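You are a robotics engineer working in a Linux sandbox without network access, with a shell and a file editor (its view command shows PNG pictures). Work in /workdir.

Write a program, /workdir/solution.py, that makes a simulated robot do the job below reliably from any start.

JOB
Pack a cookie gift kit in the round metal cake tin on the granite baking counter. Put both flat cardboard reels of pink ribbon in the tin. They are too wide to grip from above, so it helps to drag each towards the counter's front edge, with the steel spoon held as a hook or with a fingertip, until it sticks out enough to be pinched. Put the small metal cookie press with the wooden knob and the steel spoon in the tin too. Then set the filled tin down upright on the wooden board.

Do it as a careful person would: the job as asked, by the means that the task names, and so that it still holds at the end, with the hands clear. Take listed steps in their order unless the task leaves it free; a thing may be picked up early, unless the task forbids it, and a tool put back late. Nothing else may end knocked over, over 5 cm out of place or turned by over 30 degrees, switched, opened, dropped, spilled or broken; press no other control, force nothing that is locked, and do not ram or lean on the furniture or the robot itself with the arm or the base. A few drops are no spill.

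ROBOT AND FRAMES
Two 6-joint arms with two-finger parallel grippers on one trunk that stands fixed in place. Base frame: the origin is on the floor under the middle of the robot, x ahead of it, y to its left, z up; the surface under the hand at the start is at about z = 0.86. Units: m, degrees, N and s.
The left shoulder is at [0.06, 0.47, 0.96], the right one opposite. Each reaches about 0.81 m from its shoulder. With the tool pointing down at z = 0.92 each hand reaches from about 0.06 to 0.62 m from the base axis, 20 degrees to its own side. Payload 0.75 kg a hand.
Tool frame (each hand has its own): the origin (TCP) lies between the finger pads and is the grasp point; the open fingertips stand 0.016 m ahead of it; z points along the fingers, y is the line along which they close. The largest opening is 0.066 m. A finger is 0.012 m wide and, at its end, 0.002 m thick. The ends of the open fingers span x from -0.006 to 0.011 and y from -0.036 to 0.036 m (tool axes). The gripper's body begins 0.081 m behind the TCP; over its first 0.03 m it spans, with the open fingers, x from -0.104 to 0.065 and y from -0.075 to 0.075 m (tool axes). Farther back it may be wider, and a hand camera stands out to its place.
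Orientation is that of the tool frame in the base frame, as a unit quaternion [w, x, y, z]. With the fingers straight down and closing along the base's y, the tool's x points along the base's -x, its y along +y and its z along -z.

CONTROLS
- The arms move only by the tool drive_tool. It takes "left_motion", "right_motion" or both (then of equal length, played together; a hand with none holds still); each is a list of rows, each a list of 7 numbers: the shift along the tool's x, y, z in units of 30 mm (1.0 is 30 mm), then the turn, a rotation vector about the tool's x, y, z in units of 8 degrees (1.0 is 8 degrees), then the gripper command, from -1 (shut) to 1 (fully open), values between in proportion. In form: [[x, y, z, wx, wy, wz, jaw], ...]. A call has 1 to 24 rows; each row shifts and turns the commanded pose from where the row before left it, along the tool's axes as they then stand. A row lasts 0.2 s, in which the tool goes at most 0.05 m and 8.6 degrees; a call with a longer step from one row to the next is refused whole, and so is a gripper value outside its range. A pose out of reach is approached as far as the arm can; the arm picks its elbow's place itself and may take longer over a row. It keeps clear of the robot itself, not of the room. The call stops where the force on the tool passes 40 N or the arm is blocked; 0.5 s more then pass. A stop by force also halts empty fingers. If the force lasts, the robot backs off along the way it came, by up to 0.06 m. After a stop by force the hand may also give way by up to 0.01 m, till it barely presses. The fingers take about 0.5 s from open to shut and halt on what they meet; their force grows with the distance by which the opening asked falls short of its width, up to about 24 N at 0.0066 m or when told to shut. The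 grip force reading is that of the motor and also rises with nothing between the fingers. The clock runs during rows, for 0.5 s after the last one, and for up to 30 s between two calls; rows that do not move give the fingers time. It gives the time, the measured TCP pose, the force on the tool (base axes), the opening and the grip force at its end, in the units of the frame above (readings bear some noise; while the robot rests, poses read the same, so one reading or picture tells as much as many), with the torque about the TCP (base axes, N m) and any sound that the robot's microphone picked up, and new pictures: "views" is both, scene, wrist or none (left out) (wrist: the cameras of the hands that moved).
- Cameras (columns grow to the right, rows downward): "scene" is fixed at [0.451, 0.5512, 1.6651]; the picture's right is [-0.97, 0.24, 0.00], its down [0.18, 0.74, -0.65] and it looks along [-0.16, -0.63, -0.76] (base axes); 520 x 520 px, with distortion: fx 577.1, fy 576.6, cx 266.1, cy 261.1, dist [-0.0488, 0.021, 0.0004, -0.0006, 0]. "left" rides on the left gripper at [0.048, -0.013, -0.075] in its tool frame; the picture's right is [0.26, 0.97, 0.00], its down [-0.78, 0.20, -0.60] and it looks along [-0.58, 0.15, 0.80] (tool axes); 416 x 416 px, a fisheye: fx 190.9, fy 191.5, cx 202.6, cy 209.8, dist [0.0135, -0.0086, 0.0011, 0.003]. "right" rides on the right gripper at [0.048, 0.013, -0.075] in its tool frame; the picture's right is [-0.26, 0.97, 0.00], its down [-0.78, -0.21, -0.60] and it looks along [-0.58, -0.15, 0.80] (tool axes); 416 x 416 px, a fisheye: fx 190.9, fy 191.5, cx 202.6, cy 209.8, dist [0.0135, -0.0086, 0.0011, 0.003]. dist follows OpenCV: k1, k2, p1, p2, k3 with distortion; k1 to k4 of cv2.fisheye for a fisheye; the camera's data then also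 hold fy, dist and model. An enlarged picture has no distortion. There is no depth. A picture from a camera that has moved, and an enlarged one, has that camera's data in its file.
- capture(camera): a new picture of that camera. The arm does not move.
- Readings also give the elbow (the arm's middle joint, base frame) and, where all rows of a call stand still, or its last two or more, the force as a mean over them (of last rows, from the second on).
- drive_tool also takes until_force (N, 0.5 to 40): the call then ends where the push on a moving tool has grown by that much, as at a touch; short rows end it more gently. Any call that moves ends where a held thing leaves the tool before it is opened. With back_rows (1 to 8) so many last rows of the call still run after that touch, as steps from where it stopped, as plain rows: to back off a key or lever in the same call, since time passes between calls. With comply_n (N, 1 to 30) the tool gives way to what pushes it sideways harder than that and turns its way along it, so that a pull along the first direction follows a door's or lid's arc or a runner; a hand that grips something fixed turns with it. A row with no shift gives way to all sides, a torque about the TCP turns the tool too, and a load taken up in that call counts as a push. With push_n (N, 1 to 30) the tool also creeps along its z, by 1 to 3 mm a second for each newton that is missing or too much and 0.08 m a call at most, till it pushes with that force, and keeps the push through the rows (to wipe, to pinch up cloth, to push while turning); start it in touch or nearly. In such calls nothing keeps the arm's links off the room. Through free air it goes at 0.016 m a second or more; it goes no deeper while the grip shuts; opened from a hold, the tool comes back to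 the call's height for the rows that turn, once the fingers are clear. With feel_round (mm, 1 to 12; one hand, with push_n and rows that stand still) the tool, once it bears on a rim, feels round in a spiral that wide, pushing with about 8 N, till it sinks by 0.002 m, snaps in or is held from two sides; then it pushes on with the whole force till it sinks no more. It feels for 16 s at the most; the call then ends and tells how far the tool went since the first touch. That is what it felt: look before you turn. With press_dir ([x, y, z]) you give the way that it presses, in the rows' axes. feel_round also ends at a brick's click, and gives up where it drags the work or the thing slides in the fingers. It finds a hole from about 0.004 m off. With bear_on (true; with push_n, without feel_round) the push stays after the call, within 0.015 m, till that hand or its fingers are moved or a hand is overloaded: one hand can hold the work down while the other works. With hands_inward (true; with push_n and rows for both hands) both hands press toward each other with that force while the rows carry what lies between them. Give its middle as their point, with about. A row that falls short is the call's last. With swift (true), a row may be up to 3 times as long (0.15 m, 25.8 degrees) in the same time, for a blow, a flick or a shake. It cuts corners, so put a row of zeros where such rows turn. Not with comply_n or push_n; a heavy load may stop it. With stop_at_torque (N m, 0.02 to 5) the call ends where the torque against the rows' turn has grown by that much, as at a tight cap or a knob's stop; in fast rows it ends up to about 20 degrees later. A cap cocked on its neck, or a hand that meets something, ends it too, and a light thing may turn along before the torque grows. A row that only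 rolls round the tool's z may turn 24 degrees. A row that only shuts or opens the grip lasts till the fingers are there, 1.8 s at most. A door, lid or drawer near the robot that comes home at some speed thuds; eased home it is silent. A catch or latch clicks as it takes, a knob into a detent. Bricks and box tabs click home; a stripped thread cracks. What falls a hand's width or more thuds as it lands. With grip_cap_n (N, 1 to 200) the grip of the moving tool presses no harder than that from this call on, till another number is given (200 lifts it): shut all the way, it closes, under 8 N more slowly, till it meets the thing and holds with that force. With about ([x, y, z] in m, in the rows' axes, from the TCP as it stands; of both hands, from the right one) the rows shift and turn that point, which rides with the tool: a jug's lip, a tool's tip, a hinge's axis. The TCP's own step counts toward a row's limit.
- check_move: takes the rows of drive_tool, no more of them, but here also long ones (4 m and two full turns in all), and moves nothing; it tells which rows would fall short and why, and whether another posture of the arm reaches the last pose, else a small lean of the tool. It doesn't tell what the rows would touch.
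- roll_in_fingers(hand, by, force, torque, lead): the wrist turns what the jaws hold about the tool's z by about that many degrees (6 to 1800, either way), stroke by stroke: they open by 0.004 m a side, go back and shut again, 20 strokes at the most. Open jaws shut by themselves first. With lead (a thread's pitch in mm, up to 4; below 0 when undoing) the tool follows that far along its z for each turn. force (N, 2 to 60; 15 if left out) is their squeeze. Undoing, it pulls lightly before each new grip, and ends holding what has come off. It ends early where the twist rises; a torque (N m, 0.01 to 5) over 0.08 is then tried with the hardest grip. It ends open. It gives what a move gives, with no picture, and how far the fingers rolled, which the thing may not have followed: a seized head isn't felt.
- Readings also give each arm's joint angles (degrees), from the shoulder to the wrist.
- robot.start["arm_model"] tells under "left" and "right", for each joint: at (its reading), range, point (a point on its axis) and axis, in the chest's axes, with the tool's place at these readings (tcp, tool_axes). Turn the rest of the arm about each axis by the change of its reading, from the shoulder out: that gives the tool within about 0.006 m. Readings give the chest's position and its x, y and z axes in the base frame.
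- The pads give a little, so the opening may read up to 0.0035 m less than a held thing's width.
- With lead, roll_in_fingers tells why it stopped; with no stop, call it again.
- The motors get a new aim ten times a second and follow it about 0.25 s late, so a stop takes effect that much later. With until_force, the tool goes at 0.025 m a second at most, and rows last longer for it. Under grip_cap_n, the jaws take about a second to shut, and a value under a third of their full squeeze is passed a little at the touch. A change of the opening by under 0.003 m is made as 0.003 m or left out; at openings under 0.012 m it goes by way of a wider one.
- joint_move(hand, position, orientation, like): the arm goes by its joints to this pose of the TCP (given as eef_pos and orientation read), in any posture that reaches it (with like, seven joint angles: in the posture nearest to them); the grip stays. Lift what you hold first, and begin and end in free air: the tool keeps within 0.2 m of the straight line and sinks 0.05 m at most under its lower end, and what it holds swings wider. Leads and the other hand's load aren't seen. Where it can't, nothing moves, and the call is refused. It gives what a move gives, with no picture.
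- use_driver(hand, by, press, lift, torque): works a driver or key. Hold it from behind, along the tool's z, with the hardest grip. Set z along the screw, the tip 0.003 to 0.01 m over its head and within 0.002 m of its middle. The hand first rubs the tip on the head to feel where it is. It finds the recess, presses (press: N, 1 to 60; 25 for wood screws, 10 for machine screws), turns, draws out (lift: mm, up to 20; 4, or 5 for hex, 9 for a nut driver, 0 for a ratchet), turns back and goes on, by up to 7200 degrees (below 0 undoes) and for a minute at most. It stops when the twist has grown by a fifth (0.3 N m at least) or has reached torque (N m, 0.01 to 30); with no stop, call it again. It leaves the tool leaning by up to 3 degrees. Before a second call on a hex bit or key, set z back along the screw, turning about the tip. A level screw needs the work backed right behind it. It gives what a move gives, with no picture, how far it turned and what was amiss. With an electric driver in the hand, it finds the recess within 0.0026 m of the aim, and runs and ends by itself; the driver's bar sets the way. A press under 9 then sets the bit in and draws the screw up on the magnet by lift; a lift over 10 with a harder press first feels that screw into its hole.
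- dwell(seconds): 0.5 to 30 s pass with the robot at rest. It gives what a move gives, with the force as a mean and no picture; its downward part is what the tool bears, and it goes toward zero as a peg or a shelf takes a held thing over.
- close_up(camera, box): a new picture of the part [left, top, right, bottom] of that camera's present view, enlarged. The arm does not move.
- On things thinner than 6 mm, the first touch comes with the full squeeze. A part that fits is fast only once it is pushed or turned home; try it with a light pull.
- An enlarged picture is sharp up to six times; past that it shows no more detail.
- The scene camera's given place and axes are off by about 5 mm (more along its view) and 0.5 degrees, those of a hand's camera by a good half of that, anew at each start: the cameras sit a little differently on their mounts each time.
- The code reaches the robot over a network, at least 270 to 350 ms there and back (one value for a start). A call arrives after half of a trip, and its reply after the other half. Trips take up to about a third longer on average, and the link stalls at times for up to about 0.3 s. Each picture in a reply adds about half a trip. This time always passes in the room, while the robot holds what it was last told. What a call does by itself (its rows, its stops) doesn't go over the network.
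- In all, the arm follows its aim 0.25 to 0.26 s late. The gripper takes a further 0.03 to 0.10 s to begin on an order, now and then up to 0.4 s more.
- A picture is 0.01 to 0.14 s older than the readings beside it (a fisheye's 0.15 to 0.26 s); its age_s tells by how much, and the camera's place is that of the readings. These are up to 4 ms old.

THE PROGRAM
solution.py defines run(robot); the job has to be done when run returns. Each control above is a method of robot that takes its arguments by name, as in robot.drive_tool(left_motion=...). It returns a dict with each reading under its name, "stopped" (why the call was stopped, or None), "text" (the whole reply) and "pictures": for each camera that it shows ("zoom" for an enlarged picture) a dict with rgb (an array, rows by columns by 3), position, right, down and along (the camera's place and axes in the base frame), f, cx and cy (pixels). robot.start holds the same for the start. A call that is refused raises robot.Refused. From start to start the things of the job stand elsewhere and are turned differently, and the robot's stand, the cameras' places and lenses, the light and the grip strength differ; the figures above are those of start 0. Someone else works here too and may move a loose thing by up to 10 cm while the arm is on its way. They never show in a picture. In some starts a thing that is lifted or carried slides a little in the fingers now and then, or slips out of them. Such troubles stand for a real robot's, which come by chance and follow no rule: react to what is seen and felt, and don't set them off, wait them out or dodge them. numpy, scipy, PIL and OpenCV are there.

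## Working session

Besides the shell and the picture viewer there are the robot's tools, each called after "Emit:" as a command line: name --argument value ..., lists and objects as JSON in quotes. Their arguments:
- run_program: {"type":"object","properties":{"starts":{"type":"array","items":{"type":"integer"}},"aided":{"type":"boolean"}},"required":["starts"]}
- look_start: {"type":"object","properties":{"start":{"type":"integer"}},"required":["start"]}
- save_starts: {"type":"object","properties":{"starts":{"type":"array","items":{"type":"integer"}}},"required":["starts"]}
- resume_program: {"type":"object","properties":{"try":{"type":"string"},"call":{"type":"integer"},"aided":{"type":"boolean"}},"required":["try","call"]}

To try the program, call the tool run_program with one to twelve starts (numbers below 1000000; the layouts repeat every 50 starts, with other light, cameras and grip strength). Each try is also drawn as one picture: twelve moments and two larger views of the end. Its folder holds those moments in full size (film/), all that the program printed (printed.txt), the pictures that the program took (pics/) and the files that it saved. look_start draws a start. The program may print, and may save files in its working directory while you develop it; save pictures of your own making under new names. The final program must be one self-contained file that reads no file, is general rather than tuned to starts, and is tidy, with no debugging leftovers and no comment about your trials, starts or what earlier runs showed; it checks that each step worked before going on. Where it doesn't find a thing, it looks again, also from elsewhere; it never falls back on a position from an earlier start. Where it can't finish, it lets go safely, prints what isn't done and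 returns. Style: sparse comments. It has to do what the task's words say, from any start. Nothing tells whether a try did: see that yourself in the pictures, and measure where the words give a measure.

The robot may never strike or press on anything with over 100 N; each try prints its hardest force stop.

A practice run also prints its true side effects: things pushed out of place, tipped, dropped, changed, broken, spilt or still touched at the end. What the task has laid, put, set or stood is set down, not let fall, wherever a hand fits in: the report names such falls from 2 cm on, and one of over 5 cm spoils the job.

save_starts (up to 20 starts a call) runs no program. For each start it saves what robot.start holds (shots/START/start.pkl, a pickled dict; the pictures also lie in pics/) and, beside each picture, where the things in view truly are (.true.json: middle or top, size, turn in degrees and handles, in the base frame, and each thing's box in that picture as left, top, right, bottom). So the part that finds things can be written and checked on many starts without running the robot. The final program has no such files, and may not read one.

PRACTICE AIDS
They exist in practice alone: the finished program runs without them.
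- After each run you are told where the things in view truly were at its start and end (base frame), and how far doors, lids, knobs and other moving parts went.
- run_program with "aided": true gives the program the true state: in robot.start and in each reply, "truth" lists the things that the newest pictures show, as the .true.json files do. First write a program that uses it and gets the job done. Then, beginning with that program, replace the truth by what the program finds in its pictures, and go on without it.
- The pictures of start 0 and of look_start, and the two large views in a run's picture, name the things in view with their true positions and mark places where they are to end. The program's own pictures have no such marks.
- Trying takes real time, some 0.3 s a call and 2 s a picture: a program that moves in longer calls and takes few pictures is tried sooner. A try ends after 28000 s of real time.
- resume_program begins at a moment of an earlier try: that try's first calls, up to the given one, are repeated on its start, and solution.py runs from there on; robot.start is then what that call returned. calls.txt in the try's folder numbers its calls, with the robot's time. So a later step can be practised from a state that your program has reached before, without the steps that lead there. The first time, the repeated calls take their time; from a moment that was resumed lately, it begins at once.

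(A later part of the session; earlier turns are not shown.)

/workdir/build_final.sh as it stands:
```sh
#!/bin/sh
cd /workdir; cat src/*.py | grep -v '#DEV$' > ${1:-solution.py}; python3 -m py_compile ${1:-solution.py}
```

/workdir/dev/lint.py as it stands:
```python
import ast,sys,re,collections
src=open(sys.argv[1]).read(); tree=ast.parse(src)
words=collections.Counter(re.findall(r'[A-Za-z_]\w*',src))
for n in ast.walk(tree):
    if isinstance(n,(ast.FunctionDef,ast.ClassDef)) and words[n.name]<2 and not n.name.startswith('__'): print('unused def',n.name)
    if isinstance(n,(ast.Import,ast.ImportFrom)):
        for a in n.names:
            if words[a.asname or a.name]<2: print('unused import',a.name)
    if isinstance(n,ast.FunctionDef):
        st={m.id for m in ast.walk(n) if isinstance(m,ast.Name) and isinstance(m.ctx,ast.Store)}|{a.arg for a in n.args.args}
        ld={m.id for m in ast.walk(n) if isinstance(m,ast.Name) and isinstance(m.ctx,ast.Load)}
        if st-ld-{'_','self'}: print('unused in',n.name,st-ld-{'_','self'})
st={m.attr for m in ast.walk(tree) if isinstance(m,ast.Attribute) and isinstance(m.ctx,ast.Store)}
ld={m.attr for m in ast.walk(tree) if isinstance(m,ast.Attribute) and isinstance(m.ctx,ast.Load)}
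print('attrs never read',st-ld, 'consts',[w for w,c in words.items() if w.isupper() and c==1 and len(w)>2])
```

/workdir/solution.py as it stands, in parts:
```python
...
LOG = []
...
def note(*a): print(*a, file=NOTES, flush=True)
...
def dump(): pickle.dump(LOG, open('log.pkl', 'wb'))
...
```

Emit:
run_program --starts '[91,92,93,94,95,96,97,98,99,89]' --aided true

```text
start 91: the program ran to its end; ended at 420 s after 215 calls; force stops 0; side effects: none; picture: runs/037_start91/film.png
truly, at the start (base frame, m): ribbon reel middle [0.316, -0.081, 0.871], turned 21.0 degrees; round cake tin middle [0.53, -0.13, 0.89], turned 90.0 degrees; ribbon reel middle [0.315, -0.238, 0.871], turned -71.0 degrees; star cookie press middle [0.483, 0.003, 0.88], turned -3.0 degrees; table spoon middle [0.35, 0.07, 0.863], turned 180.0 degrees; wooden spice board middle [0.5, 0.16, 0.866], turned -180.0 degrees; dish of apricot glaze middle [0.42, -0.37, 0.873], turned 90.0 degrees; pastry brush middle [0.42, -0.5, 0.866], turned 180.0 degrees; stand mixer bowl middle [0.54, 0.33, 0.954], turned -90.0 degrees; stand mixer whisk middle [0.54, 0.35, 0.947], turned to 0.0 degrees (shut 0.0, open 360.0); stand mixer tilt head middle [0.598, 0.35, 1.15], turned to -0.0 degrees (shut 0.0, open 55.0); baking counter second drawer middle [0.458, -0.26, 0.716], slid to 0.0 (shut 0.0, open 0.38); plain layer gateau middle [0.7, -0.33, 0.978], turned 90.0 degrees
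truly, at the end (base frame, m): ribbon reel middle [0.436, 0.177, 0.886], turned 140.0 degrees; round cake tin middle [0.469, 0.146, 0.902], turned 154.0 degrees; ribbon reel middle [0.507, 0.162, 0.886], turned 17.0 degrees; star cookie press middle [0.46, 0.103, 0.895], turned 179.0 degrees; table spoon middle [0.498, 0.161, 0.921], turned 172.0 degrees; wooden spice board middle [0.5, 0.16, 0.866], turned -180.0 degrees; dish of apricot glaze middle [0.42, -0.37, 0.873], turned 90.0 degrees
truly, parts that move: stand mixer whisk turns from 0 (shut) to 360 (open) degrees: 0 at the start, 0 to 0 on the way, 0 at the end; stand mixer tilt head turns from 0 (shut) to 55 (open) degrees: -0 at the start, -0 to -0 on the way, -0 at the end; baking counter second drawer slides from 0 (shut) to 380 (open) mm: 0 at the start, 0 to 0 on the way, 0 at the end; baking counter first drawer slides from 0 (shut) to 380 (open) mm: 0 at the start, 0 to 0 on the way, 0 at the end; stand mixer speed dial turns from 0 (shut) to 120 (open) degrees: 0 at the start, 0 to 0 on the way, 0 at the end; kitchen scale tare button slides from 0 (shut) to 2 (open) mm: -0 at the start, -0 to -0 on the way, -0 at the end; icing turntable plate turns from 0 (shut) to 360 (open) degrees: 0 at the start, 0 to 0 on the way, 0 at the end
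Done.

start 92: the program ran to its end; ended at 418 s after 207 calls; force stops 0; side effects: none; picture: runs/037_start92/film.png
truly, at the start (base frame, m): ribbon reel middle [0.343, -0.084, 0.871], turned 174.0 degrees; round cake tin middle [0.531, -0.156, 0.89], turned 92.0 degrees; ribbon reel middle [0.374, -0.22, 0.871], turned 101.0 degrees; star cookie press middle [0.447, -0.003, 0.88], turned 37.0 degrees; table spoon middle [0.291, 0.071, 0.863], turned -85.0 degrees; wooden spice board middle [0.472, 0.145, 0.866], turned 2.0 degrees; dish of apricot glaze middle [0.42, -0.37, 0.873], turned 90.0 degrees; stand mixer bowl middle [0.54, 0.331, 0.954], turned -90.0 degrees; stand mixer whisk middle [0.54, 0.35, 0.947], turned to 0.0 degrees (shut 0.0, open 360.0); stand mixer tilt head middle [0.597, 0.35, 1.15], turned to -0.0 degrees (shut 0.0, open 55.0); pastry brush middle [0.42, -0.5, 0.866], turned -180.0 degrees
truly, at the end (base frame, m): ribbon reel middle [0.425, 0.161, 0.886], turned -176.0 degrees; round cake tin middle [0.446, 0.123, 0.902], turned 91.0 degrees; ribbon reel middle [0.491, 0.122, 0.886], turned 123.0 degrees; star cookie press middle [0.428, 0.082, 0.895], turned -66.0 degrees; table spoon middle [0.465, 0.136, 0.918], turned 162.0 degrees; wooden spice board middle [0.472, 0.145, 0.866], turned 2.0 degrees; dish of apricot glaze middle [0.42, -0.37, 0.873], turned 90.0 degrees; pastry brush middle [0.42, -0.5, 0.866], turned -180.0 degrees
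truly, parts that move: stand mixer whisk turns from 0 (shut) to 360 (open) degrees: 0 at the start, 0 to 0 on the way, 0 at the end; stand mixer tilt head turns from 0 (shut) to 55 (open) degrees: -0 at the start, -0 to -0 on the way, -0 at the end; baking counter first drawer slides from 0 (shut) to 380 (open) mm: 0 at the start, 0 to 0 on the way, 0 at the end; stand mixer speed dial turns from 0 (shut) to 120 (open) degrees: 0 at the start, 0 to 0 on the way, 0 at the end; kitchen scale tare button slides from 0 (shut) to 2 (open) mm: -0 at the start, -0 to -0 on the way, -0 at the end; icing turntable plate turns from 0 (shut) to 360 (open) degrees: 0 at the start, 0 to 0 on the way, 0 at the end; baking counter second drawer slides from 0 (shut) to 380 (open) mm: 0 at the start, 0 to 0 on the way, 0 at the end; tart shell iron lid turns from 0 (shut) to 100 (open) degrees: -0 at the start, -0 to -0 on the way, -0 at the end
the reel has moved
Done.

start 93: the program ran to its end; ended at 437 s after 197 calls; force stops 0; side effects: none; picture: runs/037_start93/film.png
truly, at the start (base frame, m): ribbon reel middle [0.267, -0.056, 0.871], turned 130.0 degrees; round cake tin middle [0.48, -0.13, 0.89], turned 90.0 degrees; ribbon reel middle [0.272, -0.199, 0.871], turned 95.0 degrees; star cookie press middle [0.393, 0.02, 0.88], turned 90.0 degrees; table spoon middle [0.3, 0.07, 0.863], turned 180.0 degrees; wooden spice board middle [0.45, 0.16, 0.866], turned -180.0 degrees; dish of apricot glaze middle [0.37, -0.37, 0.873], turned 90.0 degrees; stand mixer bowl middle [0.49, 0.33, 0.954], turned -90.0 degrees; stand mixer whisk middle [0.49, 0.35, 0.947], turned to 0.0 degrees (shut 0.0, open 360.0); stand mixer tilt head middle [0.548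, 0.35, 1.15], turned to -0.0 degrees (shut 0.0, open 55.0); pastry brush middle [0.37, -0.5, 0.866], turned 180.0 degrees; plain layer gateau middle [0.65, -0.33, 0.978], turned 90.0 degrees; icing turntable plate middle [0.65, -0.33, 0.946], turned to 0.0 degrees (shut 0.0, open 360.0); baking counter second drawer middle [0.408, -0.26, 0.716], slid to 0.0 (shut 0.0, open 0.38); icing turntable middle [0.65, -0.33, 0.9], turned -90.0 degrees; stand mixer speed dial middle [0.64, 0.294, 1.01], turned to 0.0 degrees (shut 0.0, open 120.0)
truly, at the end (base frame, m): ribbon reel middle [0.456, 0.174, 0.886], turned -116.0 degrees; round cake tin middle [0.422, 0.146, 0.902], turned 177.0 degrees; ribbon reel middle [0.386, 0.167, 0.886], turned -138.0 degrees; star cookie press middle [0.421, 0.098, 0.895], turned -61.0 degrees; table spoon middle [0.393, 0.126, 0.922], turned 30.0 degrees; wooden spice board middle [0.45, 0.16, 0.866], turned 180.0 degrees; dish of apricot glaze middle [0.37, -0.37, 0.873], turned 90.0 degrees; pastry brush middle [0.37, -0.5, 0.866], turned 180.0 degrees; stand mixer bowl middle [0.49, 0.33, 0.954], turned -90.0 degrees; stand mixer whisk middle [0.49, 0.35, 0.947], turned to 0.0 degrees (shut 0.0, open 360.0)
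truly, parts that move: stand mixer whisk turns from 0 (shut) to 360 (open) degrees: 0 at the start, 0 to 0 on the way, 0 at the end; stand mixer tilt head turns from 0 (shut) to 55 (open) degrees: -0 at the start, -0 to -0 on the way, -0 at the end; icing turntable plate turns from 0 (shut) to 360 (open) degrees: 0 at the start, 0 to 0 on the way, 0 at the end; baking counter second drawer slides from 0 (shut) to 380 (open) mm: 0 at the start, 0 to 0 on the way, 0 at the end; stand mixer speed dial turns from 0 (shut) to 120 (open) degrees: 0 at the start, 0 to 0 on the way, 0 at the end; kitchen scale tare button slides from 0 (shut) to 2 (open) mm: -0 at the start, -0 to -0 on the way, -0 at the end; baking counter first drawer slides from 0 (shut) to 380 (open) mm: 0 at the start, 0 to 0 on the way, 0 at the end; tart shell iron lid turns from 0 (shut) to 100 (open) degrees: -0 at the start, -0 to -0 on the way, -0 at the end
Done.

start 94: the program ran to its end; ended at 457 s after 217 calls; force stops 0; side effects: none; picture: runs/037_start94/film.png
truly, at the start (base frame, m): ribbon reel middle [0.311, -0.093, 0.871], turned -3.0 degrees; round cake tin middle [0.53, -0.13, 0.89], turned 90.0 degrees; ribbon reel middle [0.383, -0.235, 0.871], turned 81.0 degrees; star cookie press middle [0.496, 0.014, 0.88], turned -44.0 degrees; table spoon middle [0.35, 0.07, 0.863], turned 180.0 degrees; wooden spice board middle [0.5, 0.16, 0.866], turned -180.0 degrees; dish of apricot glaze middle [0.42, -0.37, 0.873], turned 90.0 degrees; stand mixer bowl middle [0.54, 0.33, 0.954], turned -90.0 degrees; stand mixer whisk middle [0.54, 0.35, 0.947], turned to 0.0 degrees (shut 0.0, open 360.0); pastry brush middle [0.42, -0.5, 0.866], turned 180.0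 degrees; stand mixer tilt head middle [0.598, 0.35, 1.15], turned to -0.0 degrees (shut 0.0, open 55.0); baking counter second drawer middle [0.458, -0.26, 0.716], slid to 0.0 (shut 0.0, open 0.38); kitchen scale tare button middle [0.654, -0.025, 0.879], slid to -0.0 (shut 0.0, open 0.002); plain layer gateau middle [0.7, -0.33, 0.978], turned 90.0 degrees
truly, at the end (base frame, m): ribbon reel middle [0.522, 0.122, 0.886], turned 46.0 degrees; round cake tin middle [0.482, 0.14, 0.902], turned 115.0 degrees; ribbon reel middle [0.482, 0.184, 0.886], turned 145.0 degrees; star cookie press middle [0.446, 0.118, 0.895], turned 118.0 degrees; table spoon middle [0.495, 0.114, 0.921], turned 114.0 degrees; wooden spice board middle [0.5, 0.16, 0.866], turned -180.0 degrees; dish of apricot glaze middle [0.42, -0.37, 0.873], turned 90.0 degrees
truly, parts that move: stand mixer whisk turns from 0 (shut) to 360 (open) degrees: 0 at the start, 0 to 0 on the way, 0 at the end; stand mixer tilt head turns from 0 (shut) to 55 (open) degrees: -0 at the start, -0 to -0 on the way, -0 at the end; baking counter second drawer slides from 0 (shut) to 380 (open) mm: 0 at the start, 0 to 0 on the way, 0 at the end; kitchen scale tare button slides from 0 (shut) to 2 (open) mm: -0 at the start, -0 to -0 on the way, -0 at the end; baking counter first drawer slides from 0 (shut) to 380 (open) mm: 0 at the start, 0 to 0 on the way, 0 at the end; stand mixer speed dial turns from 0 (shut) to 120 (open) degrees: 0 at the start, 0 to 0 on the way, 0 at the end; icing turntable plate turns from 0 (shut) to 360 (open) degrees: 0 at the start, 0 to 0 on the way, 0 at the end
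the reel has moved
Done.

start 95: the program ran to its end; ended at 405 s after 204 calls; force stops 0; side effects: none; picture: runs/037_start95/film.png
truly, at the start (base frame, m): ribbon reel middle [0.319, -0.048, 0.871], turned 120.0 degrees; round cake tin middle [0.53, -0.13, 0.89], turned 90.0 degrees; ribbon reel middle [0.353, -0.163, 0.871], turned 73.0 degrees; star cookie press middle [0.443, 0.02, 0.88], turned 90.0 degrees; table spoon middle [0.35, 0.07, 0.863], turned 180.0 degrees; wooden spice board middle [0.5, 0.16, 0.866], turned -180.0 degrees; dish of apricot glaze middle [0.42, -0.37, 0.873], turned 90.0 degrees; stand mixer bowl middle [0.54, 0.33, 0.954], turned -90.0 degrees; stand mixer whisk middle [0.54, 0.35, 0.947], turned to 0.0 degrees (shut 0.0, open 360.0); stand mixer tilt head middle [0.598, 0.35, 1.15], turned to -0.0 degrees (shut 0.0, open 55.0)
truly, at the end (base frame, m): ribbon reel middle [0.517, 0.15, 0.886], turned -151.0 degrees; round cake tin middle [0.476, 0.145, 0.902], turned 152.0 degrees; ribbon reel middle [0.446, 0.179, 0.886], turned -177.0 degrees; star cookie press middle [0.459, 0.111, 0.895], turned 110.0 degrees; table spoon middle [0.492, 0.169, 0.918], turned -175.0 degrees; wooden spice board middle [0.5, 0.16, 0.866], turned 180.0 degrees; dish of apricot glaze middle [0.42, -0.37, 0.873], turned 90.0 degrees
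truly, parts that move: stand mixer whisk turns from 0 (shut) to 360 (open) degrees: 0 at the start, 0 to 0 on the way, 0 at the end; stand mixer tilt head turns from 0 (shut) to 55 (open) degrees: -0 at the start, -0 to -0 on the way, -0 at the end; baking counter first drawer slides from 0 (shut) to 380 (open) mm: 0 at the start, 0 to 0 on the way, 0 at the end; stand mixer speed dial turns from 0 (shut) to 120 (open) degrees: 0 at the start, 0 to 0 on the way, 0 at the end; kitchen scale tare button slides from 0 (shut) to 2 (open) mm: -0 at the start, -0 to -0 on the way, -0 at the end; icing turntable plate turns from 0 (shut) to 360 (open) degrees: 0 at the start, 0 to 0 on the way, 0 at the end; baking counter second drawer slides from 0 (shut) to 380 (open) mm: 0 at the start, 0 to 0 on the way, 0 at the end; tart shell iron lid turns from 0 (shut) to 100 (open) degrees: -0 at the start, -0 to -0 on the way, -0 at the end
the reel has moved
Done.

start 96: the program ran to its end; ended at 447 s after 229 calls; force stops 0; side effects: none; picture: runs/037_start96/film.png
truly, at the start (base frame, m): ribbon reel middle [0.319, -0.116, 0.871], turned 106.0 degrees; round cake tin middle [0.48, -0.18, 0.89], turned 90.0 degrees; ribbon reel middle [0.263, -0.227, 0.871], turned -4.0 degrees; star cookie press middle [0.393, -0.03, 0.88], turned 90.0 degrees; table spoon middle [0.281, 0.039, 0.863], turned 97.0 degrees; wooden spice board middle [0.45, 0.11, 0.866], turned -180.0 degrees; dish of apricot glaze middle [0.37, -0.42, 0.873], turned 90.0 degrees; stand mixer bowl middle [0.49, 0.28, 0.954], turned -90.0 degrees; stand mixer whisk middle [0.49, 0.3, 0.947], turned to 0.0 degrees (shut 0.0, open 360.0); stand mixer tilt head middle [0.548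, 0.3, 1.15], turned to -0.0 degrees (shut 0.0, open 55.0); kitchen scale tare button middle [0.604, -0.075, 0.879], slid to -0.0 (shut 0.0, open 0.002); stand mixer speed dial middle [0.64, 0.244, 1.01], turned to 0.0 degrees (shut 0.0, open 120.0); plain layer gateau middle [0.65, -0.38, 0.978], turned 90.0 degrees; stand mixer middle [0.538, 0.3, 0.977], turned -90.0 degrees; baking counter second drawer middle [0.408, -0.31, 0.716], slid to 0.0 (shut 0.0, open 0.38); icing turntable plate middle [0.65, -0.38, 0.946], turned to 0.0 degrees (shut 0.0, open 360.0)
truly, at the end (base frame, m): ribbon reel middle [0.397, 0.127, 0.886], turned -142.0 degrees; round cake tin middle [0.431, 0.097, 0.902], turned 158.0 degrees; ribbon reel middle [0.472, 0.109, 0.886], turned 91.0 degrees; star cookie press middle [0.418, 0.058, 0.895], turned 129.0 degrees; table spoon middle [0.461, 0.084, 0.922], turned 159.0 degrees; wooden spice board middle [0.45, 0.11, 0.866], turned -180.0 degrees; dish of apricot glaze middle [0.37, -0.42, 0.873], turned 90.0 degrees; stand mixer whisk middle [0.49, 0.3, 0.947], turned to 0.0 degrees (shut 0.0, open 360.0); stand mixer bowl middle [0.49, 0.28, 0.954], turned -90.0 degrees; stand mixer tilt head middle [0.548, 0.3, 1.15], turned to -0.0 degrees (shut 0.0, open 55.0); pastry brush middle [0.37, -0.55, 0.866], turned 180.0 degrees
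truly, parts that move: stand mixer whisk turns from 0 (shut) to 360 (open) degrees: 0 at the start, 0 to 0 on the way, 0 at the end; stand mixer tilt head turns from 0 (shut) to 55 (open) degrees: -0 at the start, -0 to -0 on the way, -0 at the end; kitchen scale tare button slides from 0 (shut) to 2 (open) mm: -0 at the start, -0 to -0 on the way, -0 at the end; stand mixer speed dial turns from 0 (shut) to 120 (open) degrees: 0 at the start, 0 to 0 on the way, 0 at the end; baking counter second drawer slides from 0 (shut) to 380 (open) mm: 0 at the start, 0 to 0 on the way, 0 at the end; icing turntable plate turns from 0 (shut) to 360 (open) degrees: 0 at the start, 0 to 0 on the way, 0 at the end; baking counter first drawer slides from 0 (shut) to 380 (open) mm: 0 at the start, 0 to 0 on the way, 0 at the end
Done.

start 97: the program ran to its end; ended at 422 s after 203 calls; force stops 0; side effects: none; picture: runs/037_start97/film.png
truly, at the start (base frame, m): ribbon reel middle [0.321, -0.106, 0.871], turned -49.0 degrees; round cake tin middle [0.48, -0.18, 0.89], turned 90.0 degrees; ribbon reel middle [0.369, -0.324, 0.871], turned -7.0 degrees; star cookie press middle [0.446, -0.016, 0.88], turned -155.0 degrees; table spoon middle [0.261, 0.071, 0.863], turned -70.0 degrees; wooden spice board middle [0.45, 0.11, 0.866], turned -180.0 degrees; stand mixer bowl middle [0.49, 0.281, 0.954], turned -90.0 degrees; stand mixer whisk middle [0.49, 0.3, 0.947], turned to 0.0 degrees (shut 0.0, open 360.0); dish of apricot glaze middle [0.37, -0.42, 0.873], turned 90.0 degrees; stand mixer tilt head middle [0.547, 0.3, 1.15], turned to -0.0 degrees (shut 0.0, open 55.0); kitchen scale tare button middle [0.604, -0.075, 0.879], slid to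 -0.0 (shut 0.0, open 0.002); stand mixer speed dial middle [0.64, 0.244, 1.01], turned to 0.0 degrees (shut 0.0, open 120.0); plain layer gateau middle [0.65, -0.38, 0.978], turned 90.0 degrees; stand mixer middle [0.537, 0.3, 0.977], turned -90.0 degrees; icing turntable plate middle [0.65, -0.38, 0.946], turned to 0.0 degrees (shut 0.0, open 360.0); baking counter first drawer middle [0.408, 0.23, 0.716], slid to 0.0 (shut 0.0, open 0.38)
truly, at the end (base frame, m): ribbon reel middle [0.463, 0.109, 0.886], turned 49.0 degrees; round cake tin middle [0.421, 0.099, 0.902], turned 152.0 degrees; ribbon reel middle [0.392, 0.131, 0.886], turned 93.0 degrees; star cookie press middle [0.399, 0.054, 0.895], turned 30.0 degrees; table spoon middle [0.444, 0.093, 0.92], turned 156.0 degrees; wooden spice board middle [0.45, 0.11, 0.866], turned -180.0 degrees; dish of apricot glaze middle [0.37, -0.42, 0.873], turned 90.0 degrees; stand mixer whisk middle [0.49, 0.3, 0.947], turned to 0.0 degrees (shut 0.0, open 360.0); stand mixer bowl middle [0.49, 0.281, 0.954], turned -90.0 degrees; stand mixer tilt head middle [0.547, 0.3, 1.15], turned to -0.0 degrees (shut 0.0, open 55.0)
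truly, parts that move: stand mixer whisk turns from 0 (shut) to 360 (open) degrees: 0 at the start, 0 to 0 on the way, 0 at the end; stand mixer tilt head turns from 0 (shut) to 55 (open) degrees: -0 at the start, -0 to -0 on the way, -0 at the end; kitchen scale tare button slides from 0 (shut) to 2 (open) mm: -0 at the start, -0 to -0 on the way, -0 at the end; stand mixer speed dial turns from 0 (shut) to 120 (open) degrees: 0 at the start, 0 to 0 on the way, 0 at the end; icing turntable plate turns from 0 (shut) to 360 (open) degrees: 0 at the start, 0 to 0 on the way, 0 at the end; baking counter first drawer slides from 0 (shut) to 380 (open) mm: 0 at the start, 0 to 0 on the way, 0 at the end; baking counter second drawer slides from 0 (shut) to 380 (open) mm: 0 at the start, 0 to 0 on the way, 0 at the end
Done.

start 98: the program ran to its end; ended at 431 s after 215 calls; force stops 0; side effects: none; picture: runs/037_start98/film.png
truly, at the start (base frame, m): ribbon reel middle [0.3, -0.06, 0.871], turned -112.0 degrees; round cake tin middle [0.47, -0.186, 0.89], turned -2.0 degrees; ribbon reel middle [0.289, -0.239, 0.871], turned -79.0 degrees; star cookie press middle [0.407, 0.025, 0.88], turned -66.0 degrees; table spoon middle [0.29, 0.096, 0.863], turned 97.0 degrees; wooden spice board middle [0.45, 0.16, 0.866], turned -180.0 degrees; dish of apricot glaze middle [0.37, -0.37, 0.873], turned 90.0 degrees; stand mixer bowl middle [0.49, 0.33, 0.954], turned -90.0 degrees; stand mixer whisk middle [0.49, 0.35, 0.947], turned to 0.0 degrees (shut 0.0, open 360.0); plain layer gateau middle [0.65, -0.33, 0.978], turned 90.0 degrees; stand mixer tilt head middle [0.548, 0.35, 1.15], turned to -0.0 degrees (shut 0.0, open 55.0);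 kitchen scale tare button middle [0.604, -0.025, 0.879], slid to -0.0 (shut 0.0, open 0.002); pastry brush middle [0.37, -0.5, 0.866], turned 180.0 degrees; icing turntable plate middle [0.65, -0.33, 0.946], turned to 0.0 degrees (shut 0.0, open 360.0); baking counter second drawer middle [0.408, -0.26, 0.716], slid to 0.0 (shut 0.0, open 0.38); icing turntable middle [0.65, -0.33, 0.9], turned -90.0 degrees
truly, at the end (base frame, m): ribbon reel middle [0.427, 0.19, 0.886], turned -39.0 degrees; round cake tin middle [0.432, 0.15, 0.902], turned 30.0 degrees; ribbon reel middle [0.474, 0.134, 0.886], turned -24.0 degrees; star cookie press middle [0.404, 0.12, 0.895], turned 87.0 degrees; table spoon middle [0.448, 0.123, 0.921], turned 119.0 degrees; wooden spice board middle [0.45, 0.16, 0.866], turned 180.0 degrees; dish of apricot glaze middle [0.37, -0.37, 0.873], turned 90.0 degrees; pastry brush middle [0.37, -0.5, 0.866], turned 180.0 degrees; stand mixer bowl middle [0.49, 0.33, 0.954], turned -90.0 degrees; stand mixer whisk middle [0.49, 0.35, 0.947], turned to 0.0 degrees (shut 0.0, open 360.0)
truly, parts that move: stand mixer whisk turns from 0 (shut) to 360 (open) degrees: 0 at the start, 0 to 0 on the way, 0 at the end; stand mixer tilt head turns from 0 (shut) to 55 (open) degrees: -0 at the start, -0 to -0 on the way, -0 at the end; kitchen scale tare button slides from 0 (shut) to 2 (open) mm: -0 at the start, -0 to -0 on the way, -0 at the end; icing turntable plate turns from 0 (shut) to 360 (open) degrees: 0 at the start, 0 to 0 on the way, 0 at the end; baking counter second drawer slides from 0 (shut) to 380 (open) mm: 0 at the start, 0 to 0 on the way, 0 at the end; stand mixer speed dial turns from 0 (shut) to 120 (open) degrees: 0 at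 the start, 0 to 0 on the way, 0 at the end; baking counter first drawer slides from 0 (shut) to 380 (open) mm: 0 at the start, 0 to 0 on the way, 0 at the end; tart shell iron lid turns from 0 (shut) to 100 (open) degrees: -0 at the start, -0 to -0 on the way, -0 at the end
Done.

start 99: the program ran to its end; ended at 426 s after 212 calls; force stops 0; side effects: none; picture: runs/037_start99/film.png
truly, at the start (base frame, m): ribbon reel middle [0.346, -0.115, 0.871], turned 79.0 degrees; round cake tin middle [0.53, -0.13, 0.89], turned 90.0 degrees; ribbon reel middle [0.34, -0.233, 0.871], turned 12.0 degrees; star cookie press middle [0.487, 0.031, 0.88], turned 113.0 degrees; table spoon middle [0.295, 0.053, 0.863], turned -93.0 degrees; wooden spice board middle [0.5, 0.16, 0.866], turned -180.0 degrees; dish of apricot glaze middle [0.42, -0.37, 0.873], turned 90.0 degrees; stand mixer bowl middle [0.54, 0.33, 0.954], turned -90.0 degrees; stand mixer whisk middle [0.54, 0.35, 0.947], turned to 0.0 degrees (shut 0.0, open 360.0); stand mixer tilt head middle [0.598, 0.35, 1.15], turned to -0.0 degrees (shut 0.0, open 55.0); pastry brush middle [0.42, -0.5, 0.866], turned 180.0 degrees; baking counter second drawer middle [0.458, -0.26, 0.716], slid to 0.0 (shut 0.0, open 0.38); kitchen scale tare button middle [0.654, -0.025, 0.879], slid to -0.0 (shut 0.0, open 0.002); plain layer gateau middle [0.7, -0.33, 0.978], turned 90.0 degrees; icing turntable plate middle [0.7, -0.33, 0.946], turned to 0.0 degrees (shut 0.0, open 360.0)
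truly, at the end (base frame, m): ribbon reel middle [0.428, 0.156, 0.886], turned -141.0 degrees; round cake tin middle [0.472, 0.145, 0.902], turned -178.0 degrees; ribbon reel middle [0.495, 0.176, 0.886], turned 134.0 degrees; star cookie press middle [0.47, 0.099, 0.895], turned -74.0 degrees; table spoon middle [0.461, 0.176, 0.918], turned -19.0 degrees; wooden spice board middle [0.5, 0.16, 0.866], turned -180.0 degrees; dish of apricot glaze middle [0.42, -0.37, 0.873], turned 90.0 degrees
truly, parts that move: stand mixer whisk turns from 0 (shut) to 360 (open) degrees: 0 at the start, 0 to 0 on the way, 0 at the end; stand mixer tilt head turns from 0 (shut) to 55 (open) degrees: -0 at the start, -0 to -0 on the way, -0 at the end; baking counter second drawer slides from 0 (shut) to 380 (open) mm: 0 at the start, 0 to 0 on the way, 0 at the end; kitchen scale tare button slides from 0 (shut) to 2 (open) mm: -0 at the start, -0 to -0 on the way, -0 at the end; icing turntable plate turns from 0 (shut) to 360 (open) degrees: 0 at the start, 0 to 0 on the way, 0 at the end; baking counter first drawer slides from 0 (shut) to 380 (open) mm: 0 at the start, 0 to 0 on the way, 0 at the end; stand mixer speed dial turns from 0 (shut) to 120 (open) degrees: 0 at the start, 0 to 0 on the way, 0 at the end; tart shell iron lid turns from 0 (shut) to 100 (open) degrees: -0 at the start, -0 to -0 on the way, -0 at the end
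Done.

start 89: the program ran to its end; ended at 426 s after 208 calls; force stops 0; side effects: none; picture: runs/037_start89/film.png
truly, at the start (base frame, m): ribbon reel middle [0.256, -0.016, 0.871], turned 46.0 degrees; round cake tin middle [0.48, -0.13, 0.89], turned 90.0 degrees; ribbon reel middle [0.281, -0.136, 0.871], turned 35.0 degrees; star cookie press middle [0.36, 0.008, 0.88], turned -178.0 degrees; table spoon middle [0.3, 0.07, 0.863], turned 180.0 degrees; wooden spice board middle [0.45, 0.16, 0.866], turned -180.0 degrees; dish of apricot glaze middle [0.37, -0.37, 0.873], turned 90.0 degrees; stand mixer bowl middle [0.49, 0.33, 0.954], turned -90.0 degrees; stand mixer whisk middle [0.49, 0.35, 0.947], turned to 0.0 degrees (shut 0.0, open 360.0); stand mixer tilt head middle [0.548, 0.35, 1.15], turned to -0.0 degrees (shut 0.0, open 55.0); kitchen scale tare button middle [0.604, -0.025, 0.879], slid to -0.0 (shut 0.0, open 0.002); stand mixer speed dial middle [0.64, 0.294, 1.01], turned to 0.0 degrees (shut 0.0, open 120.0); baking counter second drawer middle [0.408, -0.26, 0.716], slid to 0.0 (shut 0.0, open 0.38); stand mixer middle [0.538, 0.35, 0.977], turned -90.0 degrees
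truly, at the end (base frame, m): ribbon reel middle [0.466, 0.163, 0.886], turned 136.0 degrees; round cake tin middle [0.424, 0.149, 0.902], turned 151.0 degrees; ribbon reel middle [0.397, 0.181, 0.886], turned 136.0 degrees; star cookie press middle [0.401, 0.103, 0.895], turned 5.0 degrees; table spoon middle [0.446, 0.143, 0.92], turned 155.0 degrees; wooden spice board middle [0.45, 0.16, 0.866], turned -180.0 degrees; dish of apricot glaze middle [0.37, -0.37, 0.873], turned 90.0 degrees; stand mixer whisk middle [0.49, 0.35, 0.947], turned to 0.0 degrees (shut 0.0, open 360.0); stand mixer bowl middle [0.49, 0.33, 0.954], turned -90.0 degrees; pastry brush middle [0.37, -0.5, 0.866], turned 180.0 degrees; stand mixer tilt head middle [0.548, 0.35, 1.15], turned to -0.0 degrees (shut 0.0, open 55.0)
truly, parts that move: stand mixer whisk turns from 0 (shut) to 360 (open) degrees: 0 at the start, 0 to 0 on the way, 0 at the end; stand mixer tilt head turns from 0 (shut) to 55 (open) degrees: -0 at the start, -0 to -0 on the way, -0 at the end; kitchen scale tare button slides from 0 (shut) to 2 (open) mm: -0 at the start, -0 to -0 on the way, -0 at the end; stand mixer speed dial turns from 0 (shut) to 120 (open) degrees: 0 at the start, 0 to 0 on the way, 0 at the end; baking counter second drawer slides from 0 (shut) to 380 (open) mm: 0 at the start, 0 to 0 on the way, 0 at the end; baking counter first drawer slides from 0 (shut) to 380 (open) mm: 0 at the start, 0 to 0 on the way, 0 at the end; icing turntable plate turns from 0 (shut) to 360 (open) degrees: 0 at the start, 0 to 0 on the way, 0 at the end
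Done.
```

```bash
cd /workdir && ./build_final.sh; python3 dev/lint.py solution.py; awk 'length>120' solution.py; grep -c "note(\|LOG\|dump(\|truth" solution.py; cp solution.py final_v3.py
```

```text
attrs never read set() consts ['INTER_CUBIC', 'TM_CCOEFF_NORMED', 'WARP_INVERSE_MAP']
0
```

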